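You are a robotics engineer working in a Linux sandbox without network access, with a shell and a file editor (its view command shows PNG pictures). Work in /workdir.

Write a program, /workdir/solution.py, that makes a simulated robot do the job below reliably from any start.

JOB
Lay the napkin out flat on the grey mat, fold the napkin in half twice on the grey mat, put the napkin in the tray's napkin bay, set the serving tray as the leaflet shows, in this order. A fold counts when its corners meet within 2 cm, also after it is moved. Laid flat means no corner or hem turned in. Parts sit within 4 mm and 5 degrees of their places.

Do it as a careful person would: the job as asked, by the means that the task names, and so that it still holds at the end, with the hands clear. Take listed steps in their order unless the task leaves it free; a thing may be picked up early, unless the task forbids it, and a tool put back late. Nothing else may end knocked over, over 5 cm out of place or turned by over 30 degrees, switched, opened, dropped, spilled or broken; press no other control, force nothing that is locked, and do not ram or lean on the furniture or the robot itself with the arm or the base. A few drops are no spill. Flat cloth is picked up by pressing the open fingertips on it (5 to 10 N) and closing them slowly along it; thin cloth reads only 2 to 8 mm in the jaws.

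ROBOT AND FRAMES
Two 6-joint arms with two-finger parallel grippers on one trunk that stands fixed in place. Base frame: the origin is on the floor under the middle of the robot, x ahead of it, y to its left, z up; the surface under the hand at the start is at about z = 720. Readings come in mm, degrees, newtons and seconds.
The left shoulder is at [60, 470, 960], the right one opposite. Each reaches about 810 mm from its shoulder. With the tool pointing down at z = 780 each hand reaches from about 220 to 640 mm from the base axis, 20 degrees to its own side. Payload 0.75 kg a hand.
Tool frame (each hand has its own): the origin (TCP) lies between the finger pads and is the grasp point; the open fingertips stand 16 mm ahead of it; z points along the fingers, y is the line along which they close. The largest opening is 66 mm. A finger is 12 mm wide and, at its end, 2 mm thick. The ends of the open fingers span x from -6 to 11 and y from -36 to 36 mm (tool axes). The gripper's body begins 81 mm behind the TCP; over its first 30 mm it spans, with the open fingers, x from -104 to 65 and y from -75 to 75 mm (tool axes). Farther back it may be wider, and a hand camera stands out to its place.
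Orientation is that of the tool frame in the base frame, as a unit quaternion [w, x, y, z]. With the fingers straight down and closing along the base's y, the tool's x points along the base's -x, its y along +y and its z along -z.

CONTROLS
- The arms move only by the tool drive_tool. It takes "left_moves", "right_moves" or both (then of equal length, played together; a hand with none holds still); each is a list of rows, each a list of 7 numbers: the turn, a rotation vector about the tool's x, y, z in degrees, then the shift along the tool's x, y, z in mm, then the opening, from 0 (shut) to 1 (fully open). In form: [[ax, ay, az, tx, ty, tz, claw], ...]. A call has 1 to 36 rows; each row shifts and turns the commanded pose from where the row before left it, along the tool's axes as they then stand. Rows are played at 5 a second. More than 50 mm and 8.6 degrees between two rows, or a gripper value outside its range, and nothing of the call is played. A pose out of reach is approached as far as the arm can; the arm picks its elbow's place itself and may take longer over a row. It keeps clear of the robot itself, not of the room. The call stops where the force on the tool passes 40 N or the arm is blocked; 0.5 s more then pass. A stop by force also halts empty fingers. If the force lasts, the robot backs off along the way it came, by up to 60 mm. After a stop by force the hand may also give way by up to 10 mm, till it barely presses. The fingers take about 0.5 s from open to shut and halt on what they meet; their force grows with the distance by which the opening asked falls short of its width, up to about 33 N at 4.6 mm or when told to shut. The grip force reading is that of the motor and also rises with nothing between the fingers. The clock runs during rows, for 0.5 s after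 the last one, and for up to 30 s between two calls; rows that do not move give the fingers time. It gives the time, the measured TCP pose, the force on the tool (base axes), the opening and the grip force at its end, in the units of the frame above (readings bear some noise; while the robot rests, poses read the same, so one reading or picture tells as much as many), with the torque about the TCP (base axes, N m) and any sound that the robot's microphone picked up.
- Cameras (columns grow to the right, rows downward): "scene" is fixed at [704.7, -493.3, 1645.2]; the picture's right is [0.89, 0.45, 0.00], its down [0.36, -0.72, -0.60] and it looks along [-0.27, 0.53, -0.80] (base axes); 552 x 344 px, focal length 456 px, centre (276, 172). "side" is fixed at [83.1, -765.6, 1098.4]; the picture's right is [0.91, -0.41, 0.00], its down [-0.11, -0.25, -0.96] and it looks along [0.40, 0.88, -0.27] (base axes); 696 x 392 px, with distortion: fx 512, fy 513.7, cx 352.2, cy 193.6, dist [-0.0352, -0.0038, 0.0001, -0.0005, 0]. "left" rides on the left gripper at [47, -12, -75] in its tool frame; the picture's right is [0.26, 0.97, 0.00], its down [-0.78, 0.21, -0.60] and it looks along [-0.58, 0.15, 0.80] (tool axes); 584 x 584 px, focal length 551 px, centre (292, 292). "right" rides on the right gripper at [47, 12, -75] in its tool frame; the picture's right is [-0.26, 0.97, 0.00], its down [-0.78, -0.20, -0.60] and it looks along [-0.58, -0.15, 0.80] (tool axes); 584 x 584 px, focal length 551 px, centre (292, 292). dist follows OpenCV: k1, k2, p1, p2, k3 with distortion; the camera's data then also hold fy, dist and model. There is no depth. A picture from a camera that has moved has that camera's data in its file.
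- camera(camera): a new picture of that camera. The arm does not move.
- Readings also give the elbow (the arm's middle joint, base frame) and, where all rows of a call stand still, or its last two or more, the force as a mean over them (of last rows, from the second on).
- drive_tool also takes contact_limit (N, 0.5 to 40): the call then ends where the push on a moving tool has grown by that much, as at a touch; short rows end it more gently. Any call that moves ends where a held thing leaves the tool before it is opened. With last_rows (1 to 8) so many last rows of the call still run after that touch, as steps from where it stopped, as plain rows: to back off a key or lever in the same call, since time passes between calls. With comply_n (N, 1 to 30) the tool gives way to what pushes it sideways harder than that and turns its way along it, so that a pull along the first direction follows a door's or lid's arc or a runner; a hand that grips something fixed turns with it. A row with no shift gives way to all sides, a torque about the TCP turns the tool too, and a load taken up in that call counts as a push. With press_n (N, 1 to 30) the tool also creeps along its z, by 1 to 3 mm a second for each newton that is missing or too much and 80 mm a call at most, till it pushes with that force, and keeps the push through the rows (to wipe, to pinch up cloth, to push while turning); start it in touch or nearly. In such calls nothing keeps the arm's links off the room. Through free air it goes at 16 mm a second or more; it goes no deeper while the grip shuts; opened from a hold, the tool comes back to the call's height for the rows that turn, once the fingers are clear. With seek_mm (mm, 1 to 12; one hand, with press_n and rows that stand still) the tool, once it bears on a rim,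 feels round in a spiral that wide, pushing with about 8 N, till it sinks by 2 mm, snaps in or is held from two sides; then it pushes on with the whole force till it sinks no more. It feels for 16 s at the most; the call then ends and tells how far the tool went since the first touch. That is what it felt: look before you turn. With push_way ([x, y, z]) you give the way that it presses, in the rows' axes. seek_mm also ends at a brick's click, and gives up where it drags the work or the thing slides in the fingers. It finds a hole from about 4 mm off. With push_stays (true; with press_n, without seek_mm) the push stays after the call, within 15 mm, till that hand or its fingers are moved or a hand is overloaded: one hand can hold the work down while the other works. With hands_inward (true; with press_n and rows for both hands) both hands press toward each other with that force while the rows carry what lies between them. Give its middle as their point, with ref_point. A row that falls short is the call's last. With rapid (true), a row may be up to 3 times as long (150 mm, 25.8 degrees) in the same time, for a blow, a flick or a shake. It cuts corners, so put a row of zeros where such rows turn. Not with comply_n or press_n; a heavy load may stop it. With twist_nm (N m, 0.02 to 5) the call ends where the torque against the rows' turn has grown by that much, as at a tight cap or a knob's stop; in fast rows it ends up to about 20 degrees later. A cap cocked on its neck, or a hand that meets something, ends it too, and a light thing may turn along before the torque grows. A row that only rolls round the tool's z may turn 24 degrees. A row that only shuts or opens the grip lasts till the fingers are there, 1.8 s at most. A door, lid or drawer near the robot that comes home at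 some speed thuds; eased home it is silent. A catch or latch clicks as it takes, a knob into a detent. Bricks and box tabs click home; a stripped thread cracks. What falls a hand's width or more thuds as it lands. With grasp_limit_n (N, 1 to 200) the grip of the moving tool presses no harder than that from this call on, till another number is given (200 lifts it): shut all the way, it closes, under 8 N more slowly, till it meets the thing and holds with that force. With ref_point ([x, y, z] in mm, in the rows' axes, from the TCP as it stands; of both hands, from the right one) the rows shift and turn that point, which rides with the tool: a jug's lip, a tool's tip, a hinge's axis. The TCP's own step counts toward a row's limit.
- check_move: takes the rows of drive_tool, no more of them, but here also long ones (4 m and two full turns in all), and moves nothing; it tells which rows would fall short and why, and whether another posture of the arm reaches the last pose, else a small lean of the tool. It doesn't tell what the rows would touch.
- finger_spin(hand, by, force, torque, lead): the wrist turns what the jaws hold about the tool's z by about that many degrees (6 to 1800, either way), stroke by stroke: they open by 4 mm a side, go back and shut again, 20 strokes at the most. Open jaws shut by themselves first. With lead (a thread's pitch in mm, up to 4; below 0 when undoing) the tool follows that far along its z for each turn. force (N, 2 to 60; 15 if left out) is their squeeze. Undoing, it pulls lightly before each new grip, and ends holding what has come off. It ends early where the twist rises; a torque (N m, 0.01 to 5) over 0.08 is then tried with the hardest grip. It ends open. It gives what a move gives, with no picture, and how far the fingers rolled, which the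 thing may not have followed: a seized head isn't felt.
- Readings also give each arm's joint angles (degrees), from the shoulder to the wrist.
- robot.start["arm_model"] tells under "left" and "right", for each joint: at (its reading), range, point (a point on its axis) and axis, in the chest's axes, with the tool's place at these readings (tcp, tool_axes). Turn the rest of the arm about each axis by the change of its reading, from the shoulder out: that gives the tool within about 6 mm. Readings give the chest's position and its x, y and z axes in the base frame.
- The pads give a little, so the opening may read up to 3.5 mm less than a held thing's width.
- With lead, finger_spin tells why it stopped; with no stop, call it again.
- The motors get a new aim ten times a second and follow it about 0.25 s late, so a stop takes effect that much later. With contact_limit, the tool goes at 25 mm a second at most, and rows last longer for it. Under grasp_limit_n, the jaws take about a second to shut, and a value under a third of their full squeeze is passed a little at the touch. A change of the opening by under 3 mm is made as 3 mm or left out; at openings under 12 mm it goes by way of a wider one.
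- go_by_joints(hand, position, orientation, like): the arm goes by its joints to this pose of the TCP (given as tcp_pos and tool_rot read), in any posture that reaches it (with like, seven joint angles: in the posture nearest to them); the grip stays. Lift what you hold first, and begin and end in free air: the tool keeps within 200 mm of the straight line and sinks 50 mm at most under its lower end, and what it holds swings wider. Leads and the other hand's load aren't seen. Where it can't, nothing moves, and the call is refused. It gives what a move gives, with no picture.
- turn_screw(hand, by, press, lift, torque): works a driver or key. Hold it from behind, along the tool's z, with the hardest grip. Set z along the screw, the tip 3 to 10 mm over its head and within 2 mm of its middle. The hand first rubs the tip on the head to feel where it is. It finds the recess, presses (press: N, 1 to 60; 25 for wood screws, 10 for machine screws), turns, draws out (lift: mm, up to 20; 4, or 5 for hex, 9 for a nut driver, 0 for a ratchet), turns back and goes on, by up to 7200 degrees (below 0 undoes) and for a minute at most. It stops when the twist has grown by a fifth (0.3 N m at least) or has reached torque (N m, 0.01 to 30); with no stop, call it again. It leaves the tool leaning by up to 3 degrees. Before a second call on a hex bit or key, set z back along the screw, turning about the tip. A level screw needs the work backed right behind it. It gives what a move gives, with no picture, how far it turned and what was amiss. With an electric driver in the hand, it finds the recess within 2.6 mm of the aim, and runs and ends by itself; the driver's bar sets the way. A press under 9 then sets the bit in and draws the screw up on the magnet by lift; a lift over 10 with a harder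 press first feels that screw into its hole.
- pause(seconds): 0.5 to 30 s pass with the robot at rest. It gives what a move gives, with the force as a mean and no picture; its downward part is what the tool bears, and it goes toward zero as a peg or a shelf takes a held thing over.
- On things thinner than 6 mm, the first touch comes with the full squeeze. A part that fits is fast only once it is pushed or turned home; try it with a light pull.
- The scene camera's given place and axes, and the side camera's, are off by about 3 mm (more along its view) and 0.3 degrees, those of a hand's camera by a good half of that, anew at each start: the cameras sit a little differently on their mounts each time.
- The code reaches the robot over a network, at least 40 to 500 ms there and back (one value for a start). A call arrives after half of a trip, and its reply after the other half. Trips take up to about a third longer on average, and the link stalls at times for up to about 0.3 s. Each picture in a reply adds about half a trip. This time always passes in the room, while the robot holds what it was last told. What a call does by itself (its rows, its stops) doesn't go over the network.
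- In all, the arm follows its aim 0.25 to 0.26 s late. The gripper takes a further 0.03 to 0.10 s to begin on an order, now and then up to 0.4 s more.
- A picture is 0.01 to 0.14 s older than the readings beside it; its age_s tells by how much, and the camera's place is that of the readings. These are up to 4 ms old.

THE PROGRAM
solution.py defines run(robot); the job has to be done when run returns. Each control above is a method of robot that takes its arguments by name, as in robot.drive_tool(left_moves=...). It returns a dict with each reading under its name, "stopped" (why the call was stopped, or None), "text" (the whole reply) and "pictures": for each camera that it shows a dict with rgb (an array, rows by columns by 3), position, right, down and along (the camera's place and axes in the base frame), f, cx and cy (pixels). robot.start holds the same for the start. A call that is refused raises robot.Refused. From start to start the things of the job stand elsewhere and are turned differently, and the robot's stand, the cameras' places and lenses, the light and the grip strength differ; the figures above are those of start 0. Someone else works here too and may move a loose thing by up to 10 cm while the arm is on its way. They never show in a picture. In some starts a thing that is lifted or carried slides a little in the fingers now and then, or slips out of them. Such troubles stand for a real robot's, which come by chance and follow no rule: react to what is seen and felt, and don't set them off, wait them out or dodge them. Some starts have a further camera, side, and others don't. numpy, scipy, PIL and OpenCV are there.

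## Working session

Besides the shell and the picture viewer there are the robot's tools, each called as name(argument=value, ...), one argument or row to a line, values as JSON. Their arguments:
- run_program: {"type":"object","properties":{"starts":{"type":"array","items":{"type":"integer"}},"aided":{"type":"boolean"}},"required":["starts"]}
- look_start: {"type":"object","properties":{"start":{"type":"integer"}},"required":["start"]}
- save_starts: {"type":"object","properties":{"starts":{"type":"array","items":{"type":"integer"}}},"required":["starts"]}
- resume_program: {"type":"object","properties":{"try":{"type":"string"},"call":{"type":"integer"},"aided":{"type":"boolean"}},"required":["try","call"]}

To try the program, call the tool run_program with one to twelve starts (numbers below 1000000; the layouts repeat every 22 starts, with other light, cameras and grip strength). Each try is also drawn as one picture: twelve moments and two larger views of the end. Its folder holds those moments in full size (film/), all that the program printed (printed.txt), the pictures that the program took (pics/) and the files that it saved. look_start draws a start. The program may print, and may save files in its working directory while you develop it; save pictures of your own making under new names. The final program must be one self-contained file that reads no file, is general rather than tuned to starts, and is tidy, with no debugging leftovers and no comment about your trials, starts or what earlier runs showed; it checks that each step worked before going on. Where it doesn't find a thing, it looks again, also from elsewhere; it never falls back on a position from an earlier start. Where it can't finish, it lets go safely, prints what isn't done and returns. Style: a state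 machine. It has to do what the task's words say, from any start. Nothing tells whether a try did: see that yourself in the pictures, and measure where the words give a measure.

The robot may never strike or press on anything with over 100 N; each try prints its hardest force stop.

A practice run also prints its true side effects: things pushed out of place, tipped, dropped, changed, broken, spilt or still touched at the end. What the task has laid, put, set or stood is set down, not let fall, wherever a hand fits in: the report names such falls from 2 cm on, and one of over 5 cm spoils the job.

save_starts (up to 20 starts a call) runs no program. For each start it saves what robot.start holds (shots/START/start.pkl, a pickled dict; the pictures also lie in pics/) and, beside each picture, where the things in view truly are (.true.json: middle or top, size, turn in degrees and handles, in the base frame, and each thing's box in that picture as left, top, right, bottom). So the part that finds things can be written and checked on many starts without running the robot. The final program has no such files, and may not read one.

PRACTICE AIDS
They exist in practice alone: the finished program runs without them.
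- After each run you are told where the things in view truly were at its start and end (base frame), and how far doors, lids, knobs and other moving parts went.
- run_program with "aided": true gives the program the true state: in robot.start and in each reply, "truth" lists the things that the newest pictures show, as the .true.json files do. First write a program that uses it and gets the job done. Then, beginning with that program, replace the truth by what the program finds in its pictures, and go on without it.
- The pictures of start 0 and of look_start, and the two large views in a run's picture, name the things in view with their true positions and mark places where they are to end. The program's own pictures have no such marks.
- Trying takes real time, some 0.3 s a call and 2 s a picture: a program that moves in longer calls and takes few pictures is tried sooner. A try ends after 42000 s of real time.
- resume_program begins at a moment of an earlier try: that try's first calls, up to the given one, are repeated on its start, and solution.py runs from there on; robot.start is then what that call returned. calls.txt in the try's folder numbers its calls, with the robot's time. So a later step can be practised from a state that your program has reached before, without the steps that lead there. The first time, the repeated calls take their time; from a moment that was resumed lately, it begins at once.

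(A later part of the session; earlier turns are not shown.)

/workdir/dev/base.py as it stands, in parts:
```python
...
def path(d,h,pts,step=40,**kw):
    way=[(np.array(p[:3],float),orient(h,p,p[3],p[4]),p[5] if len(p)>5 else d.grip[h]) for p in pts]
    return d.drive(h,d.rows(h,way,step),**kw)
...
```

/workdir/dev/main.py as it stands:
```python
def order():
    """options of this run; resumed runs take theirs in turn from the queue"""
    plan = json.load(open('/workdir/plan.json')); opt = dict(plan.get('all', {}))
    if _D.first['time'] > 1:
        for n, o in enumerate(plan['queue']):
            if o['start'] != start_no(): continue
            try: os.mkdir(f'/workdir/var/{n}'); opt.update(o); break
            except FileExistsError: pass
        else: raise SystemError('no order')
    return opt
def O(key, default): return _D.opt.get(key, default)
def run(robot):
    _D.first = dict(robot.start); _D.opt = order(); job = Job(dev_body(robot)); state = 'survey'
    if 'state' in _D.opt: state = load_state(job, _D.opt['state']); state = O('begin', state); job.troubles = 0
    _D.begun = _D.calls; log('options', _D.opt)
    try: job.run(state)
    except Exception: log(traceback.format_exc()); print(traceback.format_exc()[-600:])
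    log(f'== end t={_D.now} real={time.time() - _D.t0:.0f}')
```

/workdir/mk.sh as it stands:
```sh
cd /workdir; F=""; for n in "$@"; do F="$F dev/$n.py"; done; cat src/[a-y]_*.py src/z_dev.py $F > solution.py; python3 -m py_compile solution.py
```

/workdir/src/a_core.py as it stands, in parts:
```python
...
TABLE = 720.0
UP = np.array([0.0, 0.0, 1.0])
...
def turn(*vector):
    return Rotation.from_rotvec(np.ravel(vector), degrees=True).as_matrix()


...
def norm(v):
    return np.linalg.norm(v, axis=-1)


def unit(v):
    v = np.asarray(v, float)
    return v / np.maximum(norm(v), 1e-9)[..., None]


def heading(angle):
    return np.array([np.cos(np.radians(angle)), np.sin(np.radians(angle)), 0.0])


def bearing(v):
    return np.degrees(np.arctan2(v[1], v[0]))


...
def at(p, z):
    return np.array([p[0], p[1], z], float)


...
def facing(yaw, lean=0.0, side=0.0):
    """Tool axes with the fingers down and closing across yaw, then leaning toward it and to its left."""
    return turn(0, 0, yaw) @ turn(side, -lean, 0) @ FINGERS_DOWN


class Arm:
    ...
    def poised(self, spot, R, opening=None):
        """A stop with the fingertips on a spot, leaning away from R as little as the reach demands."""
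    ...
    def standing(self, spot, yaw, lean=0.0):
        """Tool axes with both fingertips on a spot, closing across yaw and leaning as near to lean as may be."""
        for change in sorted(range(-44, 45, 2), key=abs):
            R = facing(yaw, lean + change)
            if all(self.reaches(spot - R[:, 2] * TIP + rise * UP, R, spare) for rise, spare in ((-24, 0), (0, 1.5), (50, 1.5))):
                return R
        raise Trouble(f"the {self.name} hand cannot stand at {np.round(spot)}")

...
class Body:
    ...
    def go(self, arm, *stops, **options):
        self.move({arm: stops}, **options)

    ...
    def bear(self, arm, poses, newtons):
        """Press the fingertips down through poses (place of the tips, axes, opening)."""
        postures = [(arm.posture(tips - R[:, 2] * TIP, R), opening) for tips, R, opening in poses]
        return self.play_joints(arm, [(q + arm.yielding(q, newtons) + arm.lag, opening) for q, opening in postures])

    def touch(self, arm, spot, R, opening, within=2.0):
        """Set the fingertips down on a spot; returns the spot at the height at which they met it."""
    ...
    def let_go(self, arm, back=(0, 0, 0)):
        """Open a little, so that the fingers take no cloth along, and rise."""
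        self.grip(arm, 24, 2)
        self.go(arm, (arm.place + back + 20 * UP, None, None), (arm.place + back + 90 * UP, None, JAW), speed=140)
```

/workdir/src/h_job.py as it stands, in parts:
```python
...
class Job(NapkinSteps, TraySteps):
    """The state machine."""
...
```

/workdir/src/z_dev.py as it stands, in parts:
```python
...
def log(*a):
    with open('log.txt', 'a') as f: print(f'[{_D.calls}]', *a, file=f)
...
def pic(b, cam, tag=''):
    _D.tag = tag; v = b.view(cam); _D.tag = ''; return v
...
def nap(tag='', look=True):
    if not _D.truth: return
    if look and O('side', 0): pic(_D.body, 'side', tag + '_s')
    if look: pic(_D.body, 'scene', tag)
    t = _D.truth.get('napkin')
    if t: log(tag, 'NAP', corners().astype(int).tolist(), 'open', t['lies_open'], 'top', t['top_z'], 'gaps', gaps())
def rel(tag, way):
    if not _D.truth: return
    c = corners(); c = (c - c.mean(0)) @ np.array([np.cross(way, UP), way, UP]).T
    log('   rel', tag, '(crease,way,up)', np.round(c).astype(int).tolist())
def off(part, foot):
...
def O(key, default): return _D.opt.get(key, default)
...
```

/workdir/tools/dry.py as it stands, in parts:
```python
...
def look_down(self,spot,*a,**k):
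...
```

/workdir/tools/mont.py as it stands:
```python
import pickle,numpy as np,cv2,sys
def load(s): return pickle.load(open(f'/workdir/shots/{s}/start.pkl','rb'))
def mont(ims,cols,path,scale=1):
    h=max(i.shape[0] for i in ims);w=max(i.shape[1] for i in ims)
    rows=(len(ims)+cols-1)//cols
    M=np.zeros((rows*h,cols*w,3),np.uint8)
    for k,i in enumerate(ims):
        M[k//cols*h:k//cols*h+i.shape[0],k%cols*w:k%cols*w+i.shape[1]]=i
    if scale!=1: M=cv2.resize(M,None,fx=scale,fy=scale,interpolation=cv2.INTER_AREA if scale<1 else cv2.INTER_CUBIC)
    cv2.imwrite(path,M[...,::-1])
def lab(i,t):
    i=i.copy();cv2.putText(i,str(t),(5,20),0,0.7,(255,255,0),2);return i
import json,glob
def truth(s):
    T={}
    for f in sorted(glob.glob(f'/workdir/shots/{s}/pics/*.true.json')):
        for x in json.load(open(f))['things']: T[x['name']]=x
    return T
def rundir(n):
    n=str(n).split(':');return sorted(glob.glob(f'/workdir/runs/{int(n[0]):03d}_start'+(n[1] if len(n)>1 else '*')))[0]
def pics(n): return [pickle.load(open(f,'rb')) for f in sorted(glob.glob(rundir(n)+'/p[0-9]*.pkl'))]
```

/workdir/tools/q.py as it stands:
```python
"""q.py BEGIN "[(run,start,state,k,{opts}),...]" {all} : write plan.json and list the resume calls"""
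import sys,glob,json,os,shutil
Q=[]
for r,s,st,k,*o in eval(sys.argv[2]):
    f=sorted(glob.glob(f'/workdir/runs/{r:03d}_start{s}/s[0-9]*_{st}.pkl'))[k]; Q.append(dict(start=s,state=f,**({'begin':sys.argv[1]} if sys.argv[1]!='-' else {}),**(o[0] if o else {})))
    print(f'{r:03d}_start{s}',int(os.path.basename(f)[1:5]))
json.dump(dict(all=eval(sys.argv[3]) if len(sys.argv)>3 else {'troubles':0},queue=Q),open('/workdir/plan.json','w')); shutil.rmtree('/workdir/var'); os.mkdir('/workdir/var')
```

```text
truly, parts that move: brown carton left wall turns from 90 (shut) to 0 (open) degrees: 2 at the start, 2 to 2 on the way, 2 at the end
spread: the napkin does not lie open
mmand[0] + step, turn(np.clip(twist, -3, 3)) @ arm.command[1], arm.opening)]}):
       ~~~~~~~~~~^^^^^^^^^^^^^^^^^^^^^^^^^^^^^^^^^^^^^^^^^^^^^^^^^^^^^^^^^^^^^^^^^^^^^^^^^^^^^^^^^^^^^^^^^^^^^
  File "solution.py", line 417, in drive
    reply = self.take(self.robot.drive_tool(**moves, **options))
                      ~~~~~~~~~~~~~~~~~~~~~^^^^^^^^^^^^^^^^^^^^
  File "solution.py", line 2020, in call
    if time.time() - _D.t0 > O('real', 2400): raise SystemError('out of real time')
                                              ^^^^^^^^^^^^^^^^^^^^^^^^^^^^^^^^^^^^^
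SystemError: out of real time

start 4: the program ran to its end; ended at 738 s after 398 calls; force stops 0; side effects: table napkin is still touched; picture: runs/192_start4/film.png
truly, at the start (base frame, mm): napkin middle [427.0, -72.0, 747.0], its own corners [[335.0, 25.0, 727.0], [371.0, -144.0, 727.0], [421.0, -82.0, 797.0], [515.0, 26.0, 727.0]], 21% lying open; grey mat top [568.0, 320.0, 720.0], turned -90.0 degrees; tray's napkin bay top [416.0, -65.0, 726.0], turned -89.0 degrees; serving tray middle [456.0, -64.0, 730.0], turned -89.0 degrees; oil cruet middle [547.0, -326.0, 767.0], turned 22.0 degrees; yellow stopper middle [668.0, -422.0, 733.0], turned 81.0 degrees; salt pot middle [651.0, -262.0, 743.0], turned -116.0 degrees; blue lid middle [530.0, -399.0, 732.0], turned -116.0 degrees; oregano pot middle [452.0, -319.0, 743.0], turned -77.0 degrees; green lid middle [449.0, -405.0, 732.0], turned 171.0 degrees; pepper pot middle [307.0, -300.0, 743.0], turned -66.0 degrees; black lid middle [336.0, -386.0, 732.0], turned 149.0 degrees; olive oil tin middle [362.0, -575.0, 740.0], turned 0.0 degrees; caper jar middle [493.0, -575.0, 753.0], turned -90.0 degrees
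truly, at the end (base frame, mm): napkin middle [356.0, 6.0, 1212.0], its own corners [[332.0, 48.0, 1449.0], [294.0, -36.0, 1130.0], [304.0, -26.0, 972.0], [445.0, -2.0, 1135.0]], 10% lying open; grey mat top [568.0, 320.0, 720.0], turned -90.0 degrees; tray's napkin bay top [416.0, -65.0, 726.0], turned -89.0 degrees; serving tray middle [456.0, -64.0, 730.0], turned -89.0 degrees; oil cruet middle [547.0, -326.0, 767.0], turned 22.0 degrees; yellow stopper middle [668.0, -422.0, 733.0], turned 81.0 degrees; salt pot middle [651.0, -262.0, 743.0], turned -116.0 degrees; blue lid middle [530.0, -399.0, 732.0], turned -116.0 degrees; oregano pot middle [452.0, -319.0, 743.0], turned -77.0 degrees; green lid middle [449.0, -405.0, 732.0], turned 171.0 degrees; pepper pot middle [307.0, -300.0, 743.0], turned -66.0 degrees; black lid middle [336.0, -386.0, 732.0], turned 149.0 degrees; tray leaflet middle [818.0, -138.0, 853.0], turned -94.0 degrees
truly, parts that move: brown carton left wall turns from 90 (shut) to 0 (open) degrees: 2 at the start, 2 to 2 on the way, 2 at the end
lift_napkin: stopped in row 4 (left hand): the held thing left the tool; the commanded pose is now the measured one
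 take_hem
    hanging = self.look_round(right, left.place, 980, 290)
  File "solution.py", line 1108, in look_round
    views.append(self.body.view(arm))
                 ~~~~~~~~~~~~~~^^^^^
  File "solution.py", line 404, in view
    return View(name, self.robot.camera(camera=name)["pictures"][name], arm)
                      ~~~~~~~~~~~~~~~~~^^^^^^^^^^^^^
  File "solution.py", line 2020, in call
    if time.time() - _D.t0 > O('real', 2400): raise SystemError('out of real time')
                                              ^^^^^^^^^^^^^^^^^^^^^^^^^^^^^^^^^^^^^
SystemError: out of real time

start 5: the program ran to its end; ended at 722 s after 436 calls; force stops 0; side effects: table napkin is still touched; picture: runs/192_start5/film.png
truly, at the start (base frame, mm): napkin middle [413.0, 162.0, 747.0], its own corners [[318.0, 256.0, 727.0], [360.0, 88.0, 727.0], [408.0, 152.0, 797.0], [498.0, 263.0, 727.0]], 21% lying open; grey mat top [568.0, 520.0, 720.0], turned -90.0 degrees; tray's napkin bay top [402.0, 168.0, 726.0], turned -87.0 degrees; serving tray middle [442.0, 171.0, 730.0], turned -87.0 degrees; oil cruet middle [634.0, -120.0, 767.0], turned 153.0 degrees; yellow stopper middle [432.0, -130.0, 733.0], turned -69.0 degrees; salt pot middle [583.0, -38.0, 743.0], turned 175.0 degrees; blue lid middle [636.0, -201.0, 732.0], turned 127.0 degrees; oregano pot middle [492.0, -119.0, 743.0], turned -176.0 degrees; green lid middle [548.0, -208.0, 732.0], turned 102.0 degrees; pepper pot middle [337.0, -48.0, 743.0], turned -107.0 degrees; black lid middle [348.0, -145.0, 732.0], turned -71.0 degrees; olive oil tin middle [362.0, -375.0, 740.0], turned 0.0 degrees; caper jar middle [493.0, -375.0, 753.0], turned -90.0 degrees
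truly, at the end (base frame, mm): napkin middle [357.0, 29.0, 1255.0], its own corners [[372.0, -6.0, 1059.0], [276.0, 78.0, 1298.0], [331.0, 69.0, 1313.0], [375.0, -34.0, 1071.0]], 9% lying open; grey mat top [568.0, 520.0, 720.0], turned -90.0 degrees; serving tray middle [442.0, 167.0, 730.0], turned -87.0 degrees; oil cruet middle [634.0, -120.0, 767.0], turned 153.0 degrees; yellow stopper middle [432.0, -130.0, 733.0], turned -69.0 degrees; salt pot middle [583.0, -38.0, 743.0], turned 175.0 degrees; blue lid middle [636.0, -201.0, 732.0], turned 127.0 degrees; oregano pot middle [492.0, -119.0, 743.0], turned -176.0 degrees; green lid middle [548.0, -208.0, 732.0], turned 102.0 degrees; pepper pot middle [337.0, -48.0, 743.0], turned -107.0 degrees; black lid middle [348.0, -145.0, 732.0], turned -71.0 degrees; olive oil tin middle [362.0, -375.0, 740.0], turned 0.0 degrees; caper jar middle [493.0, -375.0, 753.0], turned -90.0 degrees; sea salt box middle [583.0, -370.0, 740.0], turned -86.0 degrees
truly, parts that move: brown carton left bottom flap turns from 90 (shut) to 0 (open) degrees: 0 at the start, 0 to 0 on the way, 0 at the end; brown carton left wall turns from 90 (shut) to 0 (open) degrees: 2 at the start, 2 to 2 on the way, 2 at the end; brown carton left top flap turns from 90 (shut) to 0 (open) degrees: 0 at the start, 0 to 0 on the way, 0 at the end; brown carton front bottom flap turns from 90 (shut) to 0 (open) degrees: 0 at the start, 0 to 0 on the way, 0 at the end
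pinch_hem: the left hem does not lie open
spread: the napkin does not lie open
 take_hem
    hanging = self.look_round(right, left.place, 980, 290)
  File "solution.py", line 1108, in look_round
    views.append(self.body.view(arm))
                 ~~~~~~~~~~~~~~^^^^^
  File "solution.py", line 404, in view
    return View(name, self.robot.camera(camera=name)["pictures"][name], arm)
                      ~~~~~~~~~~~~~~~~~^^^^^^^^^^^^^
  File "solution.py", line 2020, in call
    if time.time() - _D.t0 > O('real', 2400): raise SystemError('out of real time')
                                              ^^^^^^^^^^^^^^^^^^^^^^^^^^^^^^^^^^^^^
SystemError: out of real time

start 6: the program ran to its end; ended at 882 s after 481 calls; force stops 0; side effects: table napkin is still touched; picture: runs/192_start6/film.png
truly, at the start (base frame, mm): napkin middle [356.0, -28.0, 747.0], its own corners [[263.0, 68.0, 727.0], [301.0, -100.0, 727.0], [350.0, -38.0, 797.0], [444.0, 70.0, 727.0]], 21% lying open; grey mat top [518.0, 370.0, 720.0], turned -90.0 degrees; tray's napkin bay top [345.0, -21.0, 726.0], turned -89.0 degrees; serving tray middle [385.0, -20.0, 730.0], turned -89.0 degrees; oil cruet middle [603.0, -199.0, 767.0], turned 83.0 degrees; yellow stopper middle [549.0, -279.0, 733.0], turned 86.0 degrees; salt pot middle [442.0, -247.0, 743.0], turned -38.0 degrees; blue lid middle [480.0, -364.0, 732.0], turned -91.0 degrees; oregano pot middle [357.0, -249.0, 743.0], turned -5.0 degrees; green lid middle [341.0, -349.0, 732.0], turned -11.0 degrees; pepper pot middle [275.0, -221.0, 743.0], turned 3.0 degrees; black lid middle [250.0, -316.0, 732.0], turned 95.0 degrees; caper jar middle [443.0, -525.0, 753.0], turned -90.0 degrees; olive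 oil tin middle [312.0, -525.0, 740.0], turned 0.0 degrees; sea salt box middle [533.0, -520.0, 740.0], turned -86.0 degrees; shipping label middle [593.0, -645.0, 795.0], turned -90.0 degrees
truly, at the end (base frame, mm): napkin middle [465.0, 219.0, 756.0], its own corners [[651.0, 407.0, 721.0], [326.0, 261.0, 721.0], [389.0, 86.0, 878.0], [366.0, 233.0, 733.0]], 33% lying open; grey mat top [518.0, 370.0, 720.0], turned -90.0 degrees; serving tray middle [385.0, -20.0, 730.0], turned -89.0 degrees; oil cruet middle [603.0, -199.0, 767.0], turned 83.0 degrees; yellow stopper middle [549.0, -279.0, 733.0], turned 86.0 degrees; salt pot middle [442.0, -247.0, 743.0], turned -38.0 degrees; blue lid middle [480.0, -364.0, 732.0], turned -91.0 degrees; oregano pot middle [357.0, -249.0, 743.0], turned -5.0 degrees; green lid middle [341.0, -349.0, 732.0], turned -11.0 degrees; pepper pot middle [275.0, -221.0, 743.0], turned 3.0 degrees; black lid middle [250.0, -316.0, 732.0], turned 95.0 degrees; tray leaflet middle [779.0, -101.0, 853.0], turned -89.0 degrees
truly, parts that move: brown carton left wall turns from 90 (shut) to 0 (open) degrees: 2 at the start, 2 to 2 on the way, 2 at the end
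spread: the napkin does not lie flat
lift_napkin: the fingers gathered no cloth
spread: the napkin does not lie flat
lift_napkin: the fingers gathered no cloth
{arm: self.route(arm, *way) for arm, way in stops.items()}, **options)
  File "solution.py", line 455, in follow
    return self.drive(aims, **options)
           ~~~~~~~~~~^^^^^^^^^^^^^^^^^
  File "solution.py", line 417, in drive
    reply = self.take(self.robot.drive_tool(**moves, **options))
                      ~~~~~~~~~~~~~~~~~~~~~^^^^^^^^^^^^^^^^^^^^
  File "solution.py", line 2020, in call
    if time.time() - _D.t0 > O('real', 2400): raise SystemError('out of real time')
                                              ^^^^^^^^^^^^^^^^^^^^^^^^^^^^^^^^^^^^^
SystemError: out of real time

start 8: the program ran to its end; ended at 664 s after 359 calls; force stops 0; side effects: table napkin is still touched; picture: runs/192_start8/film.png
truly, at the start (base frame, mm): napkin middle [412.0, 164.0, 747.0], its own corners [[314.0, 253.0, 727.0], [363.0, 88.0, 727.0], [407.0, 153.0, 797.0], [493.0, 268.0, 727.0]], 21% lying open; grey mat top [518.0, 570.0, 720.0], turned -90.0 degrees; tray's napkin bay top [401.0, 170.0, 726.0], turned -85.0 degrees; serving tray middle [441.0, 173.0, 730.0], turned -85.0 degrees; oil cruet middle [500.0, -188.0, 767.0], turned -46.0 degrees; yellow stopper middle [632.0, -152.0, 733.0], turned -135.0 degrees; salt pot middle [408.0, -65.0, 743.0], turned 65.0 degrees; blue lid middle [351.0, -159.0, 732.0], turned -94.0 degrees; oregano pot middle [621.0, -63.0, 743.0], turned 3.0 degrees; green lid middle [309.0, -61.0, 732.0], turned -52.0 degrees; pepper pot middle [534.0, -86.0, 743.0], turned 80.0 degrees; black lid middle [277.0, -147.0, 732.0], turned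 -53.0 degrees; caper jar middle [443.0, -325.0, 753.0], turned -90.0 degrees; olive oil tin middle [312.0, -325.0, 740.0], turned 0.0 degrees; sea salt box middle [533.0, -320.0, 740.0], turned -86.0 degrees
truly, at the end (base frame, mm): napkin middle [329.0, 102.0, 1243.0], its own corners [[346.0, 69.0, 1041.0], [347.0, 39.0, 1064.0], [371.0, 173.0, 1291.0], [376.0, 180.0, 1296.0]], 10% lying open; grey mat top [518.0, 570.0, 720.0], turned -90.0 degrees; tray's napkin bay top [401.0, 170.0, 726.0], turned -85.0 degrees; serving tray middle [441.0, 173.0, 730.0], turned -85.0 degrees; oil cruet middle [500.0, -188.0, 767.0], turned -46.0 degrees; yellow stopper middle [632.0, -152.0, 733.0], turned -135.0 degrees; salt pot middle [408.0, -65.0, 743.0], turned 65.0 degrees; blue lid middle [351.0, -159.0, 732.0], turned -94.0 degrees; oregano pot middle [621.0, -63.0, 743.0], turned 3.0 degrees; green lid middle [309.0, -61.0, 732.0], turned -52.0 degrees; pepper pot middle [534.0, -86.0, 743.0], turned 80.0 degrees; black lid middle [277.0, -147.0, 732.0], turned -53.0 degrees; olive oil tin middle [312.0, -325.0, 740.0], turned 0.0 degrees
truly, parts that move: brown carton left bottom flap turns from 90 (shut) to 0 (open) degrees: 0 at the start, 0 to 0 on the way, 0 at the end; brown carton left wall turns from 90 (shut) to 0 (open) degrees: 2 at the start, 2 to 2 on the way, 2 at the end
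take_neighbour: no neighbouring corner lies bare
take_hem: the fingers missed the hanging napkin
ss_tip
    hanging = self.look_round(taker, holder.place, 1100, 340)
  File "solution.py", line 1108, in look_round
    views.append(self.body.view(arm))
                 ~~~~~~~~~~~~~~^^^^^
  File "solution.py", line 404, in view
    return View(name, self.robot.camera(camera=name)["pictures"][name], arm)
                      ~~~~~~~~~~~~~~~~~^^^^^^^^^^^^^
  File "solution.py", line 2020, in call
    if time.time() - _D.t0 > O('real', 2400): raise SystemError('out of real time')
                                              ^^^^^^^^^^^^^^^^^^^^^^^^^^^^^^^^^^^^^
SystemError: out of real time

start 10: the program ran to its end; ended at 720 s after 398 calls; force stops 0; side effects: table napkin is still touched; picture: runs/192_start10/film.png
truly, at the start (base frame, mm): napkin middle [393.0, 200.0, 747.0], its own corners [[318.0, 310.0, 727.0], [327.0, 138.0, 727.0], [386.0, 191.0, 797.0], [496.0, 282.0, 727.0]], 21% lying open; grey mat top [518.0, 570.0, 720.0], turned -90.0 degrees; tray's napkin bay top [384.0, 209.0, 726.0], turned -98.0 degrees; serving tray middle [423.0, 203.0, 730.0], turned -98.0 degrees; oil cruet middle [350.0, -143.0, 767.0], turned 151.0 degrees; yellow stopper middle [411.0, -47.0, 733.0], turned -2.0 degrees; salt pot middle [269.0, -73.0, 743.0], turned 100.0 degrees; blue lid middle [573.0, -166.0, 732.0], turned -26.0 degrees; oregano pot middle [427.0, -177.0, 743.0], turned 14.0 degrees; green lid middle [478.0, -9.0, 732.0], turned 55.0 degrees; pepper pot middle [255.0, -151.0, 743.0], turned -120.0 degrees; black lid middle [566.0, -64.0, 732.0], turned -8.0 degrees; brown carton back wall middle [368.0, -665.0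, 731.0], turned to 178.0 degrees (shut 90.0, open 0.0); brown carton back top flap middle [454.0, -665.0, 731.0], turned to 0.0 degrees (shut 90.0, open 0.0); brown carton right wall middle [368.0, -700.0, 724.0], turned to 2.0 degrees (shut 90.0, open 0.0); brown carton back bottom flap middle [281.0, -665.0, 731.0], turned to 0.0 degrees (shut 90.0, open 0.0)
truly, at the end (base frame, mm): napkin middle [445.0, 287.0, 743.0], its own corners [[418.0, 108.0, 727.0], [335.0, 456.0, 721.0], [613.0, 431.0, 721.0], [423.0, 151.0, 737.0]], 48% lying open; grey mat top [518.0, 570.0, 720.0], turned -90.0 degrees; tray's napkin bay top [383.0, 208.0, 726.0], turned -98.0 degrees; serving tray middle [423.0, 203.0, 730.0], turned -98.0 degrees; oil cruet middle [350.0, -143.0, 767.0], turned 151.0 degrees; yellow stopper middle [411.0, -47.0, 733.0], turned -2.0 degrees; salt pot middle [269.0, -73.0, 743.0], turned 100.0 degrees; blue lid middle [573.0, -166.0, 732.0], turned -26.0 degrees; oregano pot middle [427.0, -177.0, 743.0], turned 14.0 degrees; green lid middle [478.0, -9.0, 732.0], turned 55.0 degrees; pepper pot middle [255.0, -151.0, 743.0], turned -120.0 degrees; black lid middle [566.0, -64.0, 732.0], turned -8.0 degrees; tray leaflet middle [766.0, 28.0, 853.0], turned -89.0 degrees
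truly, parts that move: brown carton back wall turns from 90 (shut) to 0 (open) degrees: 178 at the start, 178 to 178 on the way, 178 at the end; brown carton back top flap turns from 90 (shut) to 0 (open) degrees: 0 at the start, 0 to 0 on the way, 0 at the end; brown carton right wall turns from 90 (shut) to 0 (open) degrees: 2 at the start, 2 to 2 on the way, 2 at the end; brown carton back bottom flap turns from 90 (shut) to 0 (open) degrees: 0 at the start, 0 to 0 on the way, 0 at the end; brown carton left bottom flap turns from 90 (shut) to 0 (open) degrees: 0 at the start, 0 to 0 on the way, 0 at the end; brown carton left wall turns from 90 (shut) to 0 (open) degrees: 2 at the start, 2 to 2 on the way, 2 at the end; brown carton front bottom flap turns from 90 (shut) to 0 (open) degrees: 0 at the start, 0 to 0 on the way, 0 at the end; brown carton left top flap turns from 90 (shut) to 0 (open) degrees: 0 at the start, 0 to 0 on the way, 0 at the end
fold_first: stopped in row 5 (left hand): the held thing left the tool; the commanded pose is now the measured one
spread: the napkin does not lie open
take_neighbour: no neighbouring corner lies bare
lift_napkin: stopped in row 4 (left hand): the held thing left the tool; the commanded pose is now the measured one
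pinch_hem: the left hem does not lie open
 rows + 1)[1:]]},
           ~~~~~~~~~~^^^^^^^^^^^^^^^^^^^^^^^^^^^^^^^^^^^^^^^^^^^^^^^^^^^^^^^^^^^^^^^^^^^^^^^^^^^^^^^^^^^^^
                      **options)
                      ^^^^^^^^^^
  File "solution.py", line 417, in drive
    reply = self.take(self.robot.drive_tool(**moves, **options))
                      ~~~~~~~~~~~~~~~~~~~~~^^^^^^^^^^^^^^^^^^^^
  File "solution.py", line 2020, in call
    if time.time() - _D.t0 > O('real', 2400): raise SystemError('out of real time')
                                              ^^^^^^^^^^^^^^^^^^^^^^^^^^^^^^^^^^^^^
SystemError: out of real time

start 12: the program ran to its end; ended at 1186 s after 703 calls; force stops 0; side effects: none; picture: runs/192_start12/film.png
truly, at the start (base frame, mm): napkin middle [470.0, -55.0, 747.0], its own corners [[391.0, 53.0, 727.0], [407.0, -119.0, 727.0], [463.0, -64.0, 797.0], [570.0, 32.0, 727.0]], 21% lying open; grey mat top [568.0, 320.0, 720.0], turned -90.0 degrees; serving tray middle [500.0, -50.0, 730.0], turned -96.0 degrees; oil cruet middle [653.0, -349.0, 767.0], turned -63.0 degrees; yellow stopper middle [638.0, -282.0, 733.0], turned 119.0 degrees; salt pot middle [502.0, -270.0, 743.0], turned -93.0 degrees; blue lid middle [487.0, -378.0, 732.0], turned 43.0 degrees; oregano pot middle [422.0, -300.0, 743.0], turned -60.0 degrees; green lid middle [396.0, -407.0, 732.0], turned -133.0 degrees; pepper pot middle [310.0, -296.0, 743.0], turned 149.0 degrees; black lid middle [301.0, -384.0, 732.0], turned -100.0 degrees; caper jar middle [493.0, -575.0, 753.0], turned -90.0 degrees; olive oil tin middle [362.0, -575.0, 740.0], turned 0.0 degrees; sea salt box middle [583.0, -570.0, 740.0], turned -86.0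 degrees
truly, at the end (base frame, mm): napkin middle [556.0, 122.0, 745.0], its own corners [[537.0, 286.0, 733.0], [475.0, 121.0, 723.0], [557.0, 187.0, 722.0], [568.0, 83.0, 748.0]], 18% lying open; grey mat top [568.0, 320.0, 720.0], turned -90.0 degrees; tray's napkin bay top [460.0, -46.0, 726.0], turned -96.0 degrees; serving tray middle [500.0, -50.0, 730.0], turned -96.0 degrees; oil cruet middle [653.0, -349.0, 767.0], turned -63.0 degrees; yellow stopper middle [638.0, -282.0, 733.0], turned 119.0 degrees; salt pot middle [502.0, -270.0, 743.0], turned -93.0 degrees; blue lid middle [487.0, -378.0, 732.0], turned 43.0 degrees; oregano pot middle [422.0, -300.0, 743.0], turned -60.0 degrees; green lid middle [396.0, -407.0, 732.0], turned -133.0 degrees; pepper pot middle [310.0, -296.0, 743.0], turned 149.0 degrees; black lid middle [301.0, -384.0, 732.0], turned -100.0 degrees; tray leaflet middle [803.0, -190.0, 853.0], turned -90.0 degrees
truly, parts that move: brown carton left bottom flap turns from 90 (shut) to 0 (open) degrees: 0 at the start, 0 to 0 on the way, 0 at the end
take_neighbour: no neighbouring corner lies bare
lift_napkin: the fingers gathered no cloth
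lift_napkin: stopped in row 4 (left hand): the held thing left the tool; the commanded pose is now the measured one
spread: the napkin does not lie flat
lift_napkin: the fingers gathered no cloth
lay_flat: stopped in row 16 (left hand): the held thing left the tool; the commanded pose is now the measured one
pass_tip: the napkin is not seen hanging from the hand
pass_tip: the napkin is not seen hanging from the hand
pass_tip: the napkin is not seen hanging from the hand
pass_tip: the napkin is not seen hanging from the hand
pass_tip: the napkin is not seen hanging from the hand
pass_tip: the napkin is not seen hanging from the hand
pass_tip: the napkin is not seen hanging from the hand
pass_tip: the napkin is not seen hanging from the hand
pass_tip: the napkin is not seen hanging from the hand
pass_tip: the napkin is not seen hanging from the hand
pass_tip: the napkin is not seen hanging from the hand
pass_tip: the napkin is not seen hanging from the hand
pass_tip: the napkin is not seen hanging from the hand
pass_tip: the napkin is not seen hanging from the hand
pass_tip: the napkin is not seen hanging from the hand
pass_tip: the napkin is not seen hanging from the hand
pass_tip: the napkin is not seen hanging from the hand
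pass_tip: the napkin is not seen hanging from the hand
pass_tip: the napkin is not seen hanging from the hand
pass_tip: the napkin is not seen hanging from the hand
pass_tip: the napkin is not seen hanging from the hand
take_hem: the napkin's tip is not seen clearly
take_hem: the napkin's tip is not seen clearly
take_hem: the napkin's tip is not seen clearly
take_hem: the napkin's tip is not seen clearly

start 17: the program ran to its end; ended at 723 s after 388 calls; force stops 0; side effects: table napkin is still touched; picture: runs/192_start17/film.png
truly, at the start (base frame, mm): napkin middle [353.0, 30.0, 747.0], its own corners [[290.0, 147.0, 727.0], [281.0, -25.0, 727.0], [345.0, 21.0, 797.0], [464.0, 101.0, 727.0]], 21% lying open; grey mat top [468.0, 420.0, 720.0], turned -90.0 degrees; tray's napkin bay top [344.0, 39.0, 726.0], turned -104.0 degrees; serving tray middle [383.0, 30.0, 730.0], turned -104.0 degrees; oil cruet middle [512.0, -187.0, 767.0], turned -7.0 degrees; yellow stopper middle [425.0, -185.0, 733.0], turned -169.0 degrees; salt pot middle [311.0, -214.0, 743.0], turned 176.0 degrees; blue lid middle [394.0, -286.0, 732.0], turned 86.0 degrees; oregano pot middle [536.0, -288.0, 743.0], turned -164.0 degrees; green lid middle [312.0, -302.0, 732.0], turned -73.0 degrees; pepper pot middle [222.0, -200.0, 743.0], turned -65.0 degrees; black lid middle [244.0, -303.0, 732.0], turned 99.0 degrees; caper jar middle [393.0, -475.0, 753.0], turned -90.0 degrees; olive oil tin middle [262.0, -475.0, 740.0], turned 0.0 degrees; sea salt box middle [483.0, -470.0, 740.0], turned -86.0 degrees; tray leaflet middle [730.0, -124.0, 853.0], turned -90.0 degrees
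truly, at the end (base frame, mm): napkin middle [336.0, -96.0, 1466.0], its own corners [[341.0, -164.0, 1379.0], [304.0, -161.0, 1394.0], [291.0, -149.0, 1430.0], [271.0, -114.0, 1509.0]], 9% lying open; grey mat top [468.0, 420.0, 720.0], turned -90.0 degrees; tray's napkin bay top [344.0, 39.0, 726.0], turned -104.0 degrees; serving tray middle [383.0, 30.0, 730.0], turned -104.0 degrees; oil cruet middle [512.0, -187.0, 767.0], turned -7.0 degrees; yellow stopper middle [425.0, -185.0, 733.0], turned -169.0 degrees; salt pot middle [311.0, -214.0, 743.0], turned 176.0 degrees; blue lid middle [394.0, -286.0, 732.0], turned 86.0 degrees; oregano pot middle [536.0, -288.0, 743.0], turned -164.0 degrees; green lid middle [312.0, -302.0, 732.0], turned -73.0 degrees; pepper pot middle [222.0, -200.0, 743.0], turned -65.0 degrees; black lid middle [244.0, -303.0, 732.0], turned 99.0 degrees
truly, parts that move: brown carton left wall turns from 90 (shut) to 0 (open) degrees: 2 at the start, 2 to 2 on the way, 2 at the end; brown carton left bottom flap turns from 90 (shut) to 0 (open) degrees: 0 at the start, 0 to 0 on the way, 0 at the end
lift_napkin: the fingers gathered no cloth
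pass_tip: the napkin's tip is not seen clearly
pass_tip: the napkin's tip is not seen clearly
pass_tip: the napkin's tip is not seen clearly
pass_tip: the napkin's tip is not seen clearly
ss_tip
    hanging = self.look_round(taker, holder.place, 1100, 340)
  File "solution.py", line 1108, in look_round
    views.append(self.body.view(arm))
                 ~~~~~~~~~~~~~~^^^^^
  File "solution.py", line 404, in view
    return View(name, self.robot.camera(camera=name)["pictures"][name], arm)
                      ~~~~~~~~~~~~~~~~~^^^^^^^^^^^^^
  File "solution.py", line 2020, in call
    if time.time() - _D.t0 > O('real', 2400): raise SystemError('out of real time')
                                              ^^^^^^^^^^^^^^^^^^^^^^^^^^^^^^^^^^^^^
SystemError: out of real time

start 19: the program ran to its end; ended at 744 s after 395 calls; force stops 0; side effects: table napkin is still touched; picture: runs/192_start19/film.png
truly, at the start (base frame, mm): napkin middle [420.0, 146.0, 747.0], its own corners [[342.0, 254.0, 727.0], [356.0, 82.0, 727.0], [413.0, 136.0, 797.0], [521.0, 231.0, 727.0]], 21% lying open; grey mat top [568.0, 520.0, 720.0], turned -90.0 degrees; tray's napkin bay top [410.0, 154.0, 726.0], turned -97.0 degrees; serving tray middle [450.0, 149.0, 730.0], turned -97.0 degrees; oil cruet middle [643.0, -55.0, 767.0], turned 118.0 degrees; yellow stopper middle [480.0, -200.0, 733.0], turned 96.0 degrees; salt pot middle [551.0, -117.0, 743.0], turned -176.0 degrees; blue lid middle [619.0, -153.0, 732.0], turned 159.0 degrees; oregano pot middle [432.0, -135.0, 743.0], turned -17.0 degrees; green lid middle [403.0, -212.0, 732.0], turned -81.0 degrees; pepper pot middle [362.0, -96.0, 743.0], turned -104.0 degrees; black lid middle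 [310.0, -164.0, 732.0], turned 85.0 degrees
truly, at the end (base frame, mm): napkin middle [491.0, 278.0, 740.0], its own corners [[724.0, 398.0, 721.0], [411.0, 488.0, 761.0], [300.0, 180.0, 820.0], [592.0, 55.0, 752.0]], 83% lying open; grey mat top [568.0, 520.0, 720.0], turned -90.0 degrees; tray's napkin bay top [410.0, 153.0, 726.0], turned -96.0 degrees; serving tray middle [449.0, 149.0, 730.0], turned -96.0 degrees; oil cruet middle [643.0, -55.0, 767.0], turned 118.0 degrees; yellow stopper middle [480.0, -200.0, 733.0], turned 96.0 degrees; salt pot middle [551.0, -117.0, 743.0], turned -176.0 degrees; blue lid middle [619.0, -153.0, 732.0], turned 159.0 degrees; oregano pot middle [432.0, -135.0, 743.0], turned -17.0 degrees; green lid middle [403.0, -212.0, 732.0], turned -81.0 degrees; pepper pot middle [362.0, -96.0, 743.0], turned -104.0 degrees; black lid middle [310.0, -164.0, 732.0], turned 85.0 degrees
truly, parts that move: brown carton left bottom flap turns from 90 (shut) to 0 (open) degrees: 0 at the start, 0 to 0 on the way, 0 at the end; brown carton left wall turns from 90 (shut) to 0 (open) degrees: 2 at the start, 2 to 2 on the way, 2 at the end; brown carton left top flap turns from 90 (shut) to 0 (open) degrees: 0 at the start, 0 to 0 on the way, 0 at the end
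pinch_hem: the left hem does not lie open
spread: the napkin does not lie open
spread: the napkin does not lie flat
 rows + 1)[1:]]},
           ~~~~~~~~~~^^^^^^^^^^^^^^^^^^^^^^^^^^^^^^^^^^^^^^^^^^^^^^^^^^^^^^^^^^^^^^^^^^^^^^^^^^^^^^^^^^^^^
                      **options)
                      ^^^^^^^^^^
  File "solution.py", line 417, in drive
    reply = self.take(self.robot.drive_tool(**moves, **options))
                      ~~~~~~~~~~~~~~~~~~~~~^^^^^^^^^^^^^^^^^^^^
  File "solution.py", line 2020, in call
    if time.time() - _D.t0 > O('real', 2400): raise SystemError('out of real time')
                                              ^^^^^^^^^^^^^^^^^^^^^^^^^^^^^^^^^^^^^
SystemError: out of real time
```

```bash
cd /workdir; sed -i 's/print(traceback.format_exc()\[-600:\])/print(traceback.format_exc()[-40:])/' dev/main.py; cat > tools/seq.py <<'E'
"""seq.py RUN: the states of each start, abbreviated"""
import re,glob,sys
A=dict(survey='S',lift_napkin='L',take_hem='h',pass_tip='p',lay_double='D',take_neighbour='N',lay_flat='F',spread='s',hand_over_hem='O',pinch_hem='o',fold_first='1',settle_strip='e',turn_strip='t',fold_second='2',check_square='c',stow='W',check_bay='B',recover='')
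for f in sorted(glob.glob(f'/workdir/runs/{sys.argv[1]}_*/log.txt'),key=lambda f:int(f.split('start')[1].split('/')[0])):
    o=''
    for l in open(f):
        m=re.match(r'\[(\d+)\] == (\w+)',l)
        if m: o+=(f' [{m[1]}]' if m[2] in('lift_napkin',) else '')+A.get(m[2],'.')
        if '!!' in l: o+='!'
    print(f.split('/')[3][9:],o[:170])
E
python3 tools/seq.py 192; grep -h -E "rel (start|end|bay)|tips \[.*\] 1[345]0" runs/192_*/log.txt -H | sed 's/runs.192_start//; s/.log.txt//; s/(crease,way,up)//; s/  */ /g'
```

```text
0 S [24]LhDNFsOo1e! [227]LhDNFsOo1e.
1 S [24]LhDN! [62]LhphphDNFs! [233]LhDNFsOo1e.
2 S [24]LhDNFsOo1et! [221]LhDNFsOo1et2c [439]Lhp.
3 S [24]LhDNFsOo1et2c [271]LhphphDNFs! [381]Lh.
4 S [24]LhphphDNFsOo1et2c [315]L! [331]Lhphph.
5 S [24]LhDNFsOo!s! [183]LhphphDNFsOo1et2c [420]Lh.
6 S [24]LhphphDNFs! [246]L! [268]LhDNFs! [415]L! [436]LhDN.
8 S [24]LhDN! [62]Lhphph!hDNFsOo1et2c [338]Lhp.
10 S [24]LhphphDNFsOo1!s! [204]LhDN! [246]L! [265]LhDNFsOo!.
12 S [24]LhDN! [63]L! [84]L! [102]LhDNFs! [239]L! [260]LhDNF!hp!hp!hp!hp!hp!hp!hp!hp!hp!hp!hp!hp!hp!hp!hp!hp!hp!hp!hp!hp!hp!h!h!h!h!.
17 S [24]LhDNFsOo1et2c [255]L! [272]Lhphp!hp!hp!hp!hp.
19 S [24]LhDNFsOo!s! [152]LhphphDNFs! [341]LhDNF.
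17:[227] rel start [[17, -196, 0], [-17, -180, 0], [2, 196, 0], [-2, 180, 1]]
17:[242] tips [ -5.1 133.4 136.4] 150
17:[250] rel end [[8, 4, 2], [-8, 7, 0], [1, -28, -1], [-1, 17, -1]]
2:[411] rel start [[6, 184, 1], [9, -185, -1], [-10, -182, -1], [-5, 183, 1]]
2:[426] tips [ 0. 131. 133.9] 150
2:[434] rel end [[8, -24, 0], [3, -7, 0], [-13, -7, 0], [3, 37, 0]]
3:[242] rel start [[14, -195, 1], [-19, -180, -1], [4, 195, -1], [1, 180, 2]]
3:[258] tips [ -7.2 138. 119.1] 130
3:[266] rel end [[8, -10, 1], [-14, 1, -1], [4, -21, 0], [2, 29, -1]]
4:[279] rel start [[14, -181, 0], [-16, -168, 0], [2, 208, 0], [-1, 141, 0]]
4:[302] tips [ -3.7 135.8 124.8] 140
4:[310] rel end [[6, -16, 0], [-19, 2, 0], [1, -13, 0], [13, 27, -1]]
5:[390] rel start [[17, 189, 3], [-5, -185, -2], [-20, -187, -1], [9, 183, 0]]
5:[407] tips [ 10.5 133.4 141.9] 150
5:[415] rel end [[6, -18, 0], [-9, -39, 0], [-26, -32, 0], [29, 89, 0]]
8:[308] rel start [[-2, 190, 0], [-5, 184, 0], [-2, -191, 0], [8, -184, 0]]
8:[325] tips [ 3.2 133.9 145.3] 150
8:[333] rel end [[-2, -4, -1], [-2, 42, 2], [0, -33, -1], [4, -6, -1]]
```

```bash
cd /workdir; for r in 143 144 145 146 147; do grep -h -E "options|pinch |rel end|!!" runs/${r}_start*/log.txt | sed "s/.*'begin'//; s/  */ /g" | cut -c1-150; python3 -c "
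import sys;sys.path.insert(0,'tools')
from geo import *
import glob
s=glob.glob('runs/${r}_start*')[0].split('start')[1]
print($r,s,[p['tag'] for p in pics(f'$r:{s}')])"; done; grep -n "^def " dev/x_fold.py
```

```text
: 'over_p', 'side': 1}
[246] pinch [498.8 273.1 725.8] tips [-1.6 0.6 0.1] w 3.2 F [-3.5 1.7 14.5]
[254] pinch w 3.2 F [ 6.2 0.3 19.4]
[260] rel end (crease,way,up) [[-12, 15, -9], [11, -5, 4], [14, -17, 16], [-12, 6, -10]]
143 6 ['ridge_s', 'ridge', 'pinched_s', 'pinched', 'top_s', 'top', 'down_s', 'down', 'free_s', 'free', 'down']
: 'over_p', 'side': 1, 'h': 80, 'n2': 6, 'in_u': 34}
[240] pinch [500.1 280.7 725.7] tips [ 1.6 -0.5 0.1] w 2.9 F [-3.4 1.8 9.1]
[248] pinch w 2.9 F [ 6.2 -0.2 20. ]
[254] rel end (crease,way,up) [[-18, 13, -12], [9, -11, 4], [26, -5, 22], [-17, 3, -14]]
144 6 ['ridge_s', 'ridge', 'pinched_s', 'pinched', 'top_s', 'top', 'down_s', 'down', 'free_s', 'free', 'down']
: 'over_p', 'in_v': 93, 'to_v': 93, 'h': 150, 'to_u': 15, 'first': 30, 'last': -45}
[246] pinch [452.7 273.6 728.1] tips [1.7 1.5 0. ] w 4.0 F [-3.5 2.6 12.6]
[254] pinch w 3.8 F [10.1 -0.5 28.1]
[260] rel end (crease,way,up) [[41, 34, -15], [-39, -28, 11], [-45, -31, 19], [44, 24, -15]]
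145 6 ['ridge_s', 'ridge', 'pinched_s', 'pinched', 'top_s', 'top', 'down_s', 'down', 'free_s', 'free', 'down']
: 'over_p', 'in_v': 70, 'to_v': 70, 'h': 150, 'to_u': 15, 'first': 30, 'last': -45}
[246] pinch w 7.4 F jam
[248] pinch [475.7 274.2 728.2] tips [-2.6 2.2 0.4] w 2.9 F [-6.1 4. 13.9]
[256] pinch w 2.7 F [10.9 0. 26.9]
[262] rel end (crease,way,up) [[5, 26, -6], [-10, -12, 10], [-1, -30, 4], [6, 16, -8]]
146 6 ['ridge_s', 'ridge', 'pinched_s', 'pinched', 'top_s', 'top', 'down_s', 'down', 'free_s', 'free', 'down']
: 'over_p', 'in_v': 47, 'to_v': 36, 'h': 160, 'to_u': 10, 'first': 30, 'last': -45}
[246] pinch [498.7 273.1 728.1] tips [-0.2 0.5 0.4] w 3.6 F [-4.1 2.5 12.7]
[254] pinch w 3.2 F [10.1 -0.9 28.5]
[260] rel end (crease,way,up) [[-3, -31, -4], [-2, 41, -4], [8, 30, 12], [-2, -39, -5]]
147 6 ['ridge_s', 'ridge', 'pinched_s', 'pinched', 'top_s', 'top', 'down_s', 'down', 'free_s', 'free', 'down']
1:def _place(self):
10:def rel(tag, way):
13:def _pivot(self):
30:def _over_p(self):
51:def _hang(self):
68:def _rehang(self):
85:def _watch(self):
```

```bash
cd /workdir; sed -n 30,50p dev/x_fold.py | cut -c1-220; python3 tools/row.py "143 145 146 147" 6 "pinched_s top_s down_s free_s free" "(460,420,780)" "(300,620,230,550)" 270
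```

```text
def _over_p(self):
    body, left = self.body, self.left
    C, P, P2, C2 = self.strip.corners()
    u, v = unit(C2 - C), unit(P - C)
    a, b = O('in_u', 26), O('in_v', 47); spot = P + u * a - v * b; yaw = bearing(u)
    first, last, height, low = O('first', 15), O('last', -40), O('h', 130), O('low', 16)
    goal = P2 - u * O('to_u', 20) - v * O('to_v', 16)
    rel('start', u)
    body.pinch(left, spot, left.standing(spot, yaw, first), O('open2', JAW), O('n2', 12), ridge=O('ridge', 26))
    nap('pinched'); rel('pinched', u)
    stops = [left.poised(at(spot + (goal - spot) * (1 - np.cos(np.radians(t))) / 2, TABLE + low * t / 180 + height * np.sin(np.radians(t))),
                         facing(yaw, first + (last - first) * t / 180)) for t in (25, 55, 90, 125, 155, 180)]
    body.go(left, *stops[:3], speed=O('speed', 120)); nap('top')
    body.go(left, *stops[3:], speed=O('speed', 120)); nap('down'); rel('down', u)
    log('   pinch w', left.width, 'F', left.tips - goal)
    body.grip(left, 30, 3)
    body.go(left, (left.place + u * 25 + 30 * UP, None, None), (left.place + u * 25 + 90 * UP, None, JAW), speed=140)
    nap('free')
    self.look_down((C2 + P2) / 2 - u * 100, 400, beyond=np.inf); rel('end', u)
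    return 'flap'
Job.over_p = _over_p
```

View /workdir/view/m.png

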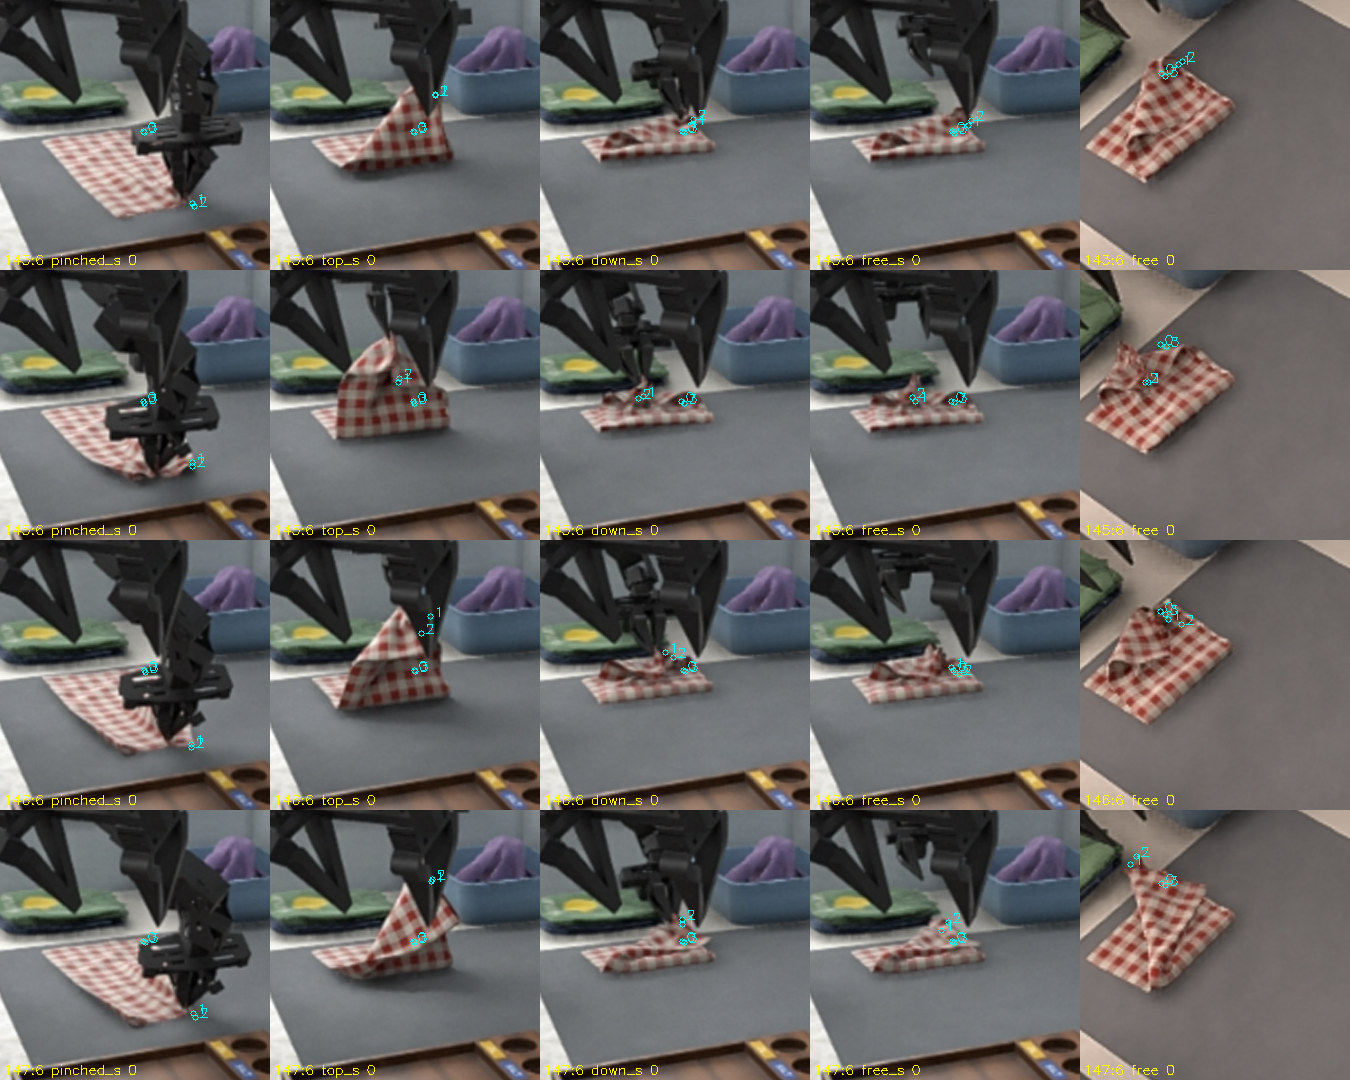

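```bash
cd /workdir; cat > dev/x.py <<'E'
def _b2(self):
    body, left, corners = self.body, self.left, self.strip.corners()
    near, far = corners[:2].mean(0), corners[2:].mean(0)
    way = unit(far - near); yaw = bearing(way) - 90; d0, out = O('d0', 44), O('out', 10)
    rel('start', way)
    spot = near + way * (d0 - out) / 2; R = left.standing(spot, yaw)
    spot = body.touch(left, spot, R, d0 + out, 1.5); n = O('n2', 6); lift = O('lift', 0)
    poses = []
    for w in [d0 + out, *np.linspace(d0 + out, 0, 14), 0]:
        a = -lift * np.clip((O('w0', 30) - w) / 15, 0, 1)
        poses.append((spot + UP * abs(np.sin(np.radians(a))) * w / 2, turn(heading(yaw) * -a) @ R, w))
    body.bear(left, poses, n)
    pic(body, left, 'grip!'); nap('pinched'); rel('pinched', way); log('   pinch w', left.width, left.tips - spot)
    L = norm(far - near) - d0 - (d0 - out) / 2 - O('short', 4); h = O('h', 135)
    def stops(*keys): return [left.poised(at(spot + way * run * L, TABLE + height), facing(yaw, 0, -pitch)) for run, height, pitch in keys]
    body.go(left, *stops((0.22, h * 0.5, 0), (0.52, h, 0)), speed=100); nap('top')
    body.go(left, *stops((0.66, h * 0.85, 15), (0.85, h * 0.45, 35)), speed=100); nap('top')
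    body.go(left, *stops((1, 18, 42)), speed=100); nap('laid2'); rel('laid', way)
    body.let_go(left, way * 25); nap('free')
    self.look_down(far - way * 80, 330, beyond=np.inf); rel('end', way)
    return 'stow'
Job.b2 = _b2
E
sh mk.sh main x; python3 tools/q.py b2 "[(161,19,'fold_second',0,{}),(161,19,'fold_second',0,{'d0':30,'lift':35,'w0':32})]" "{'troubles':0,'side':1,'until':'stow'}"
```

```text
161_start19 192
161_start19 192
```

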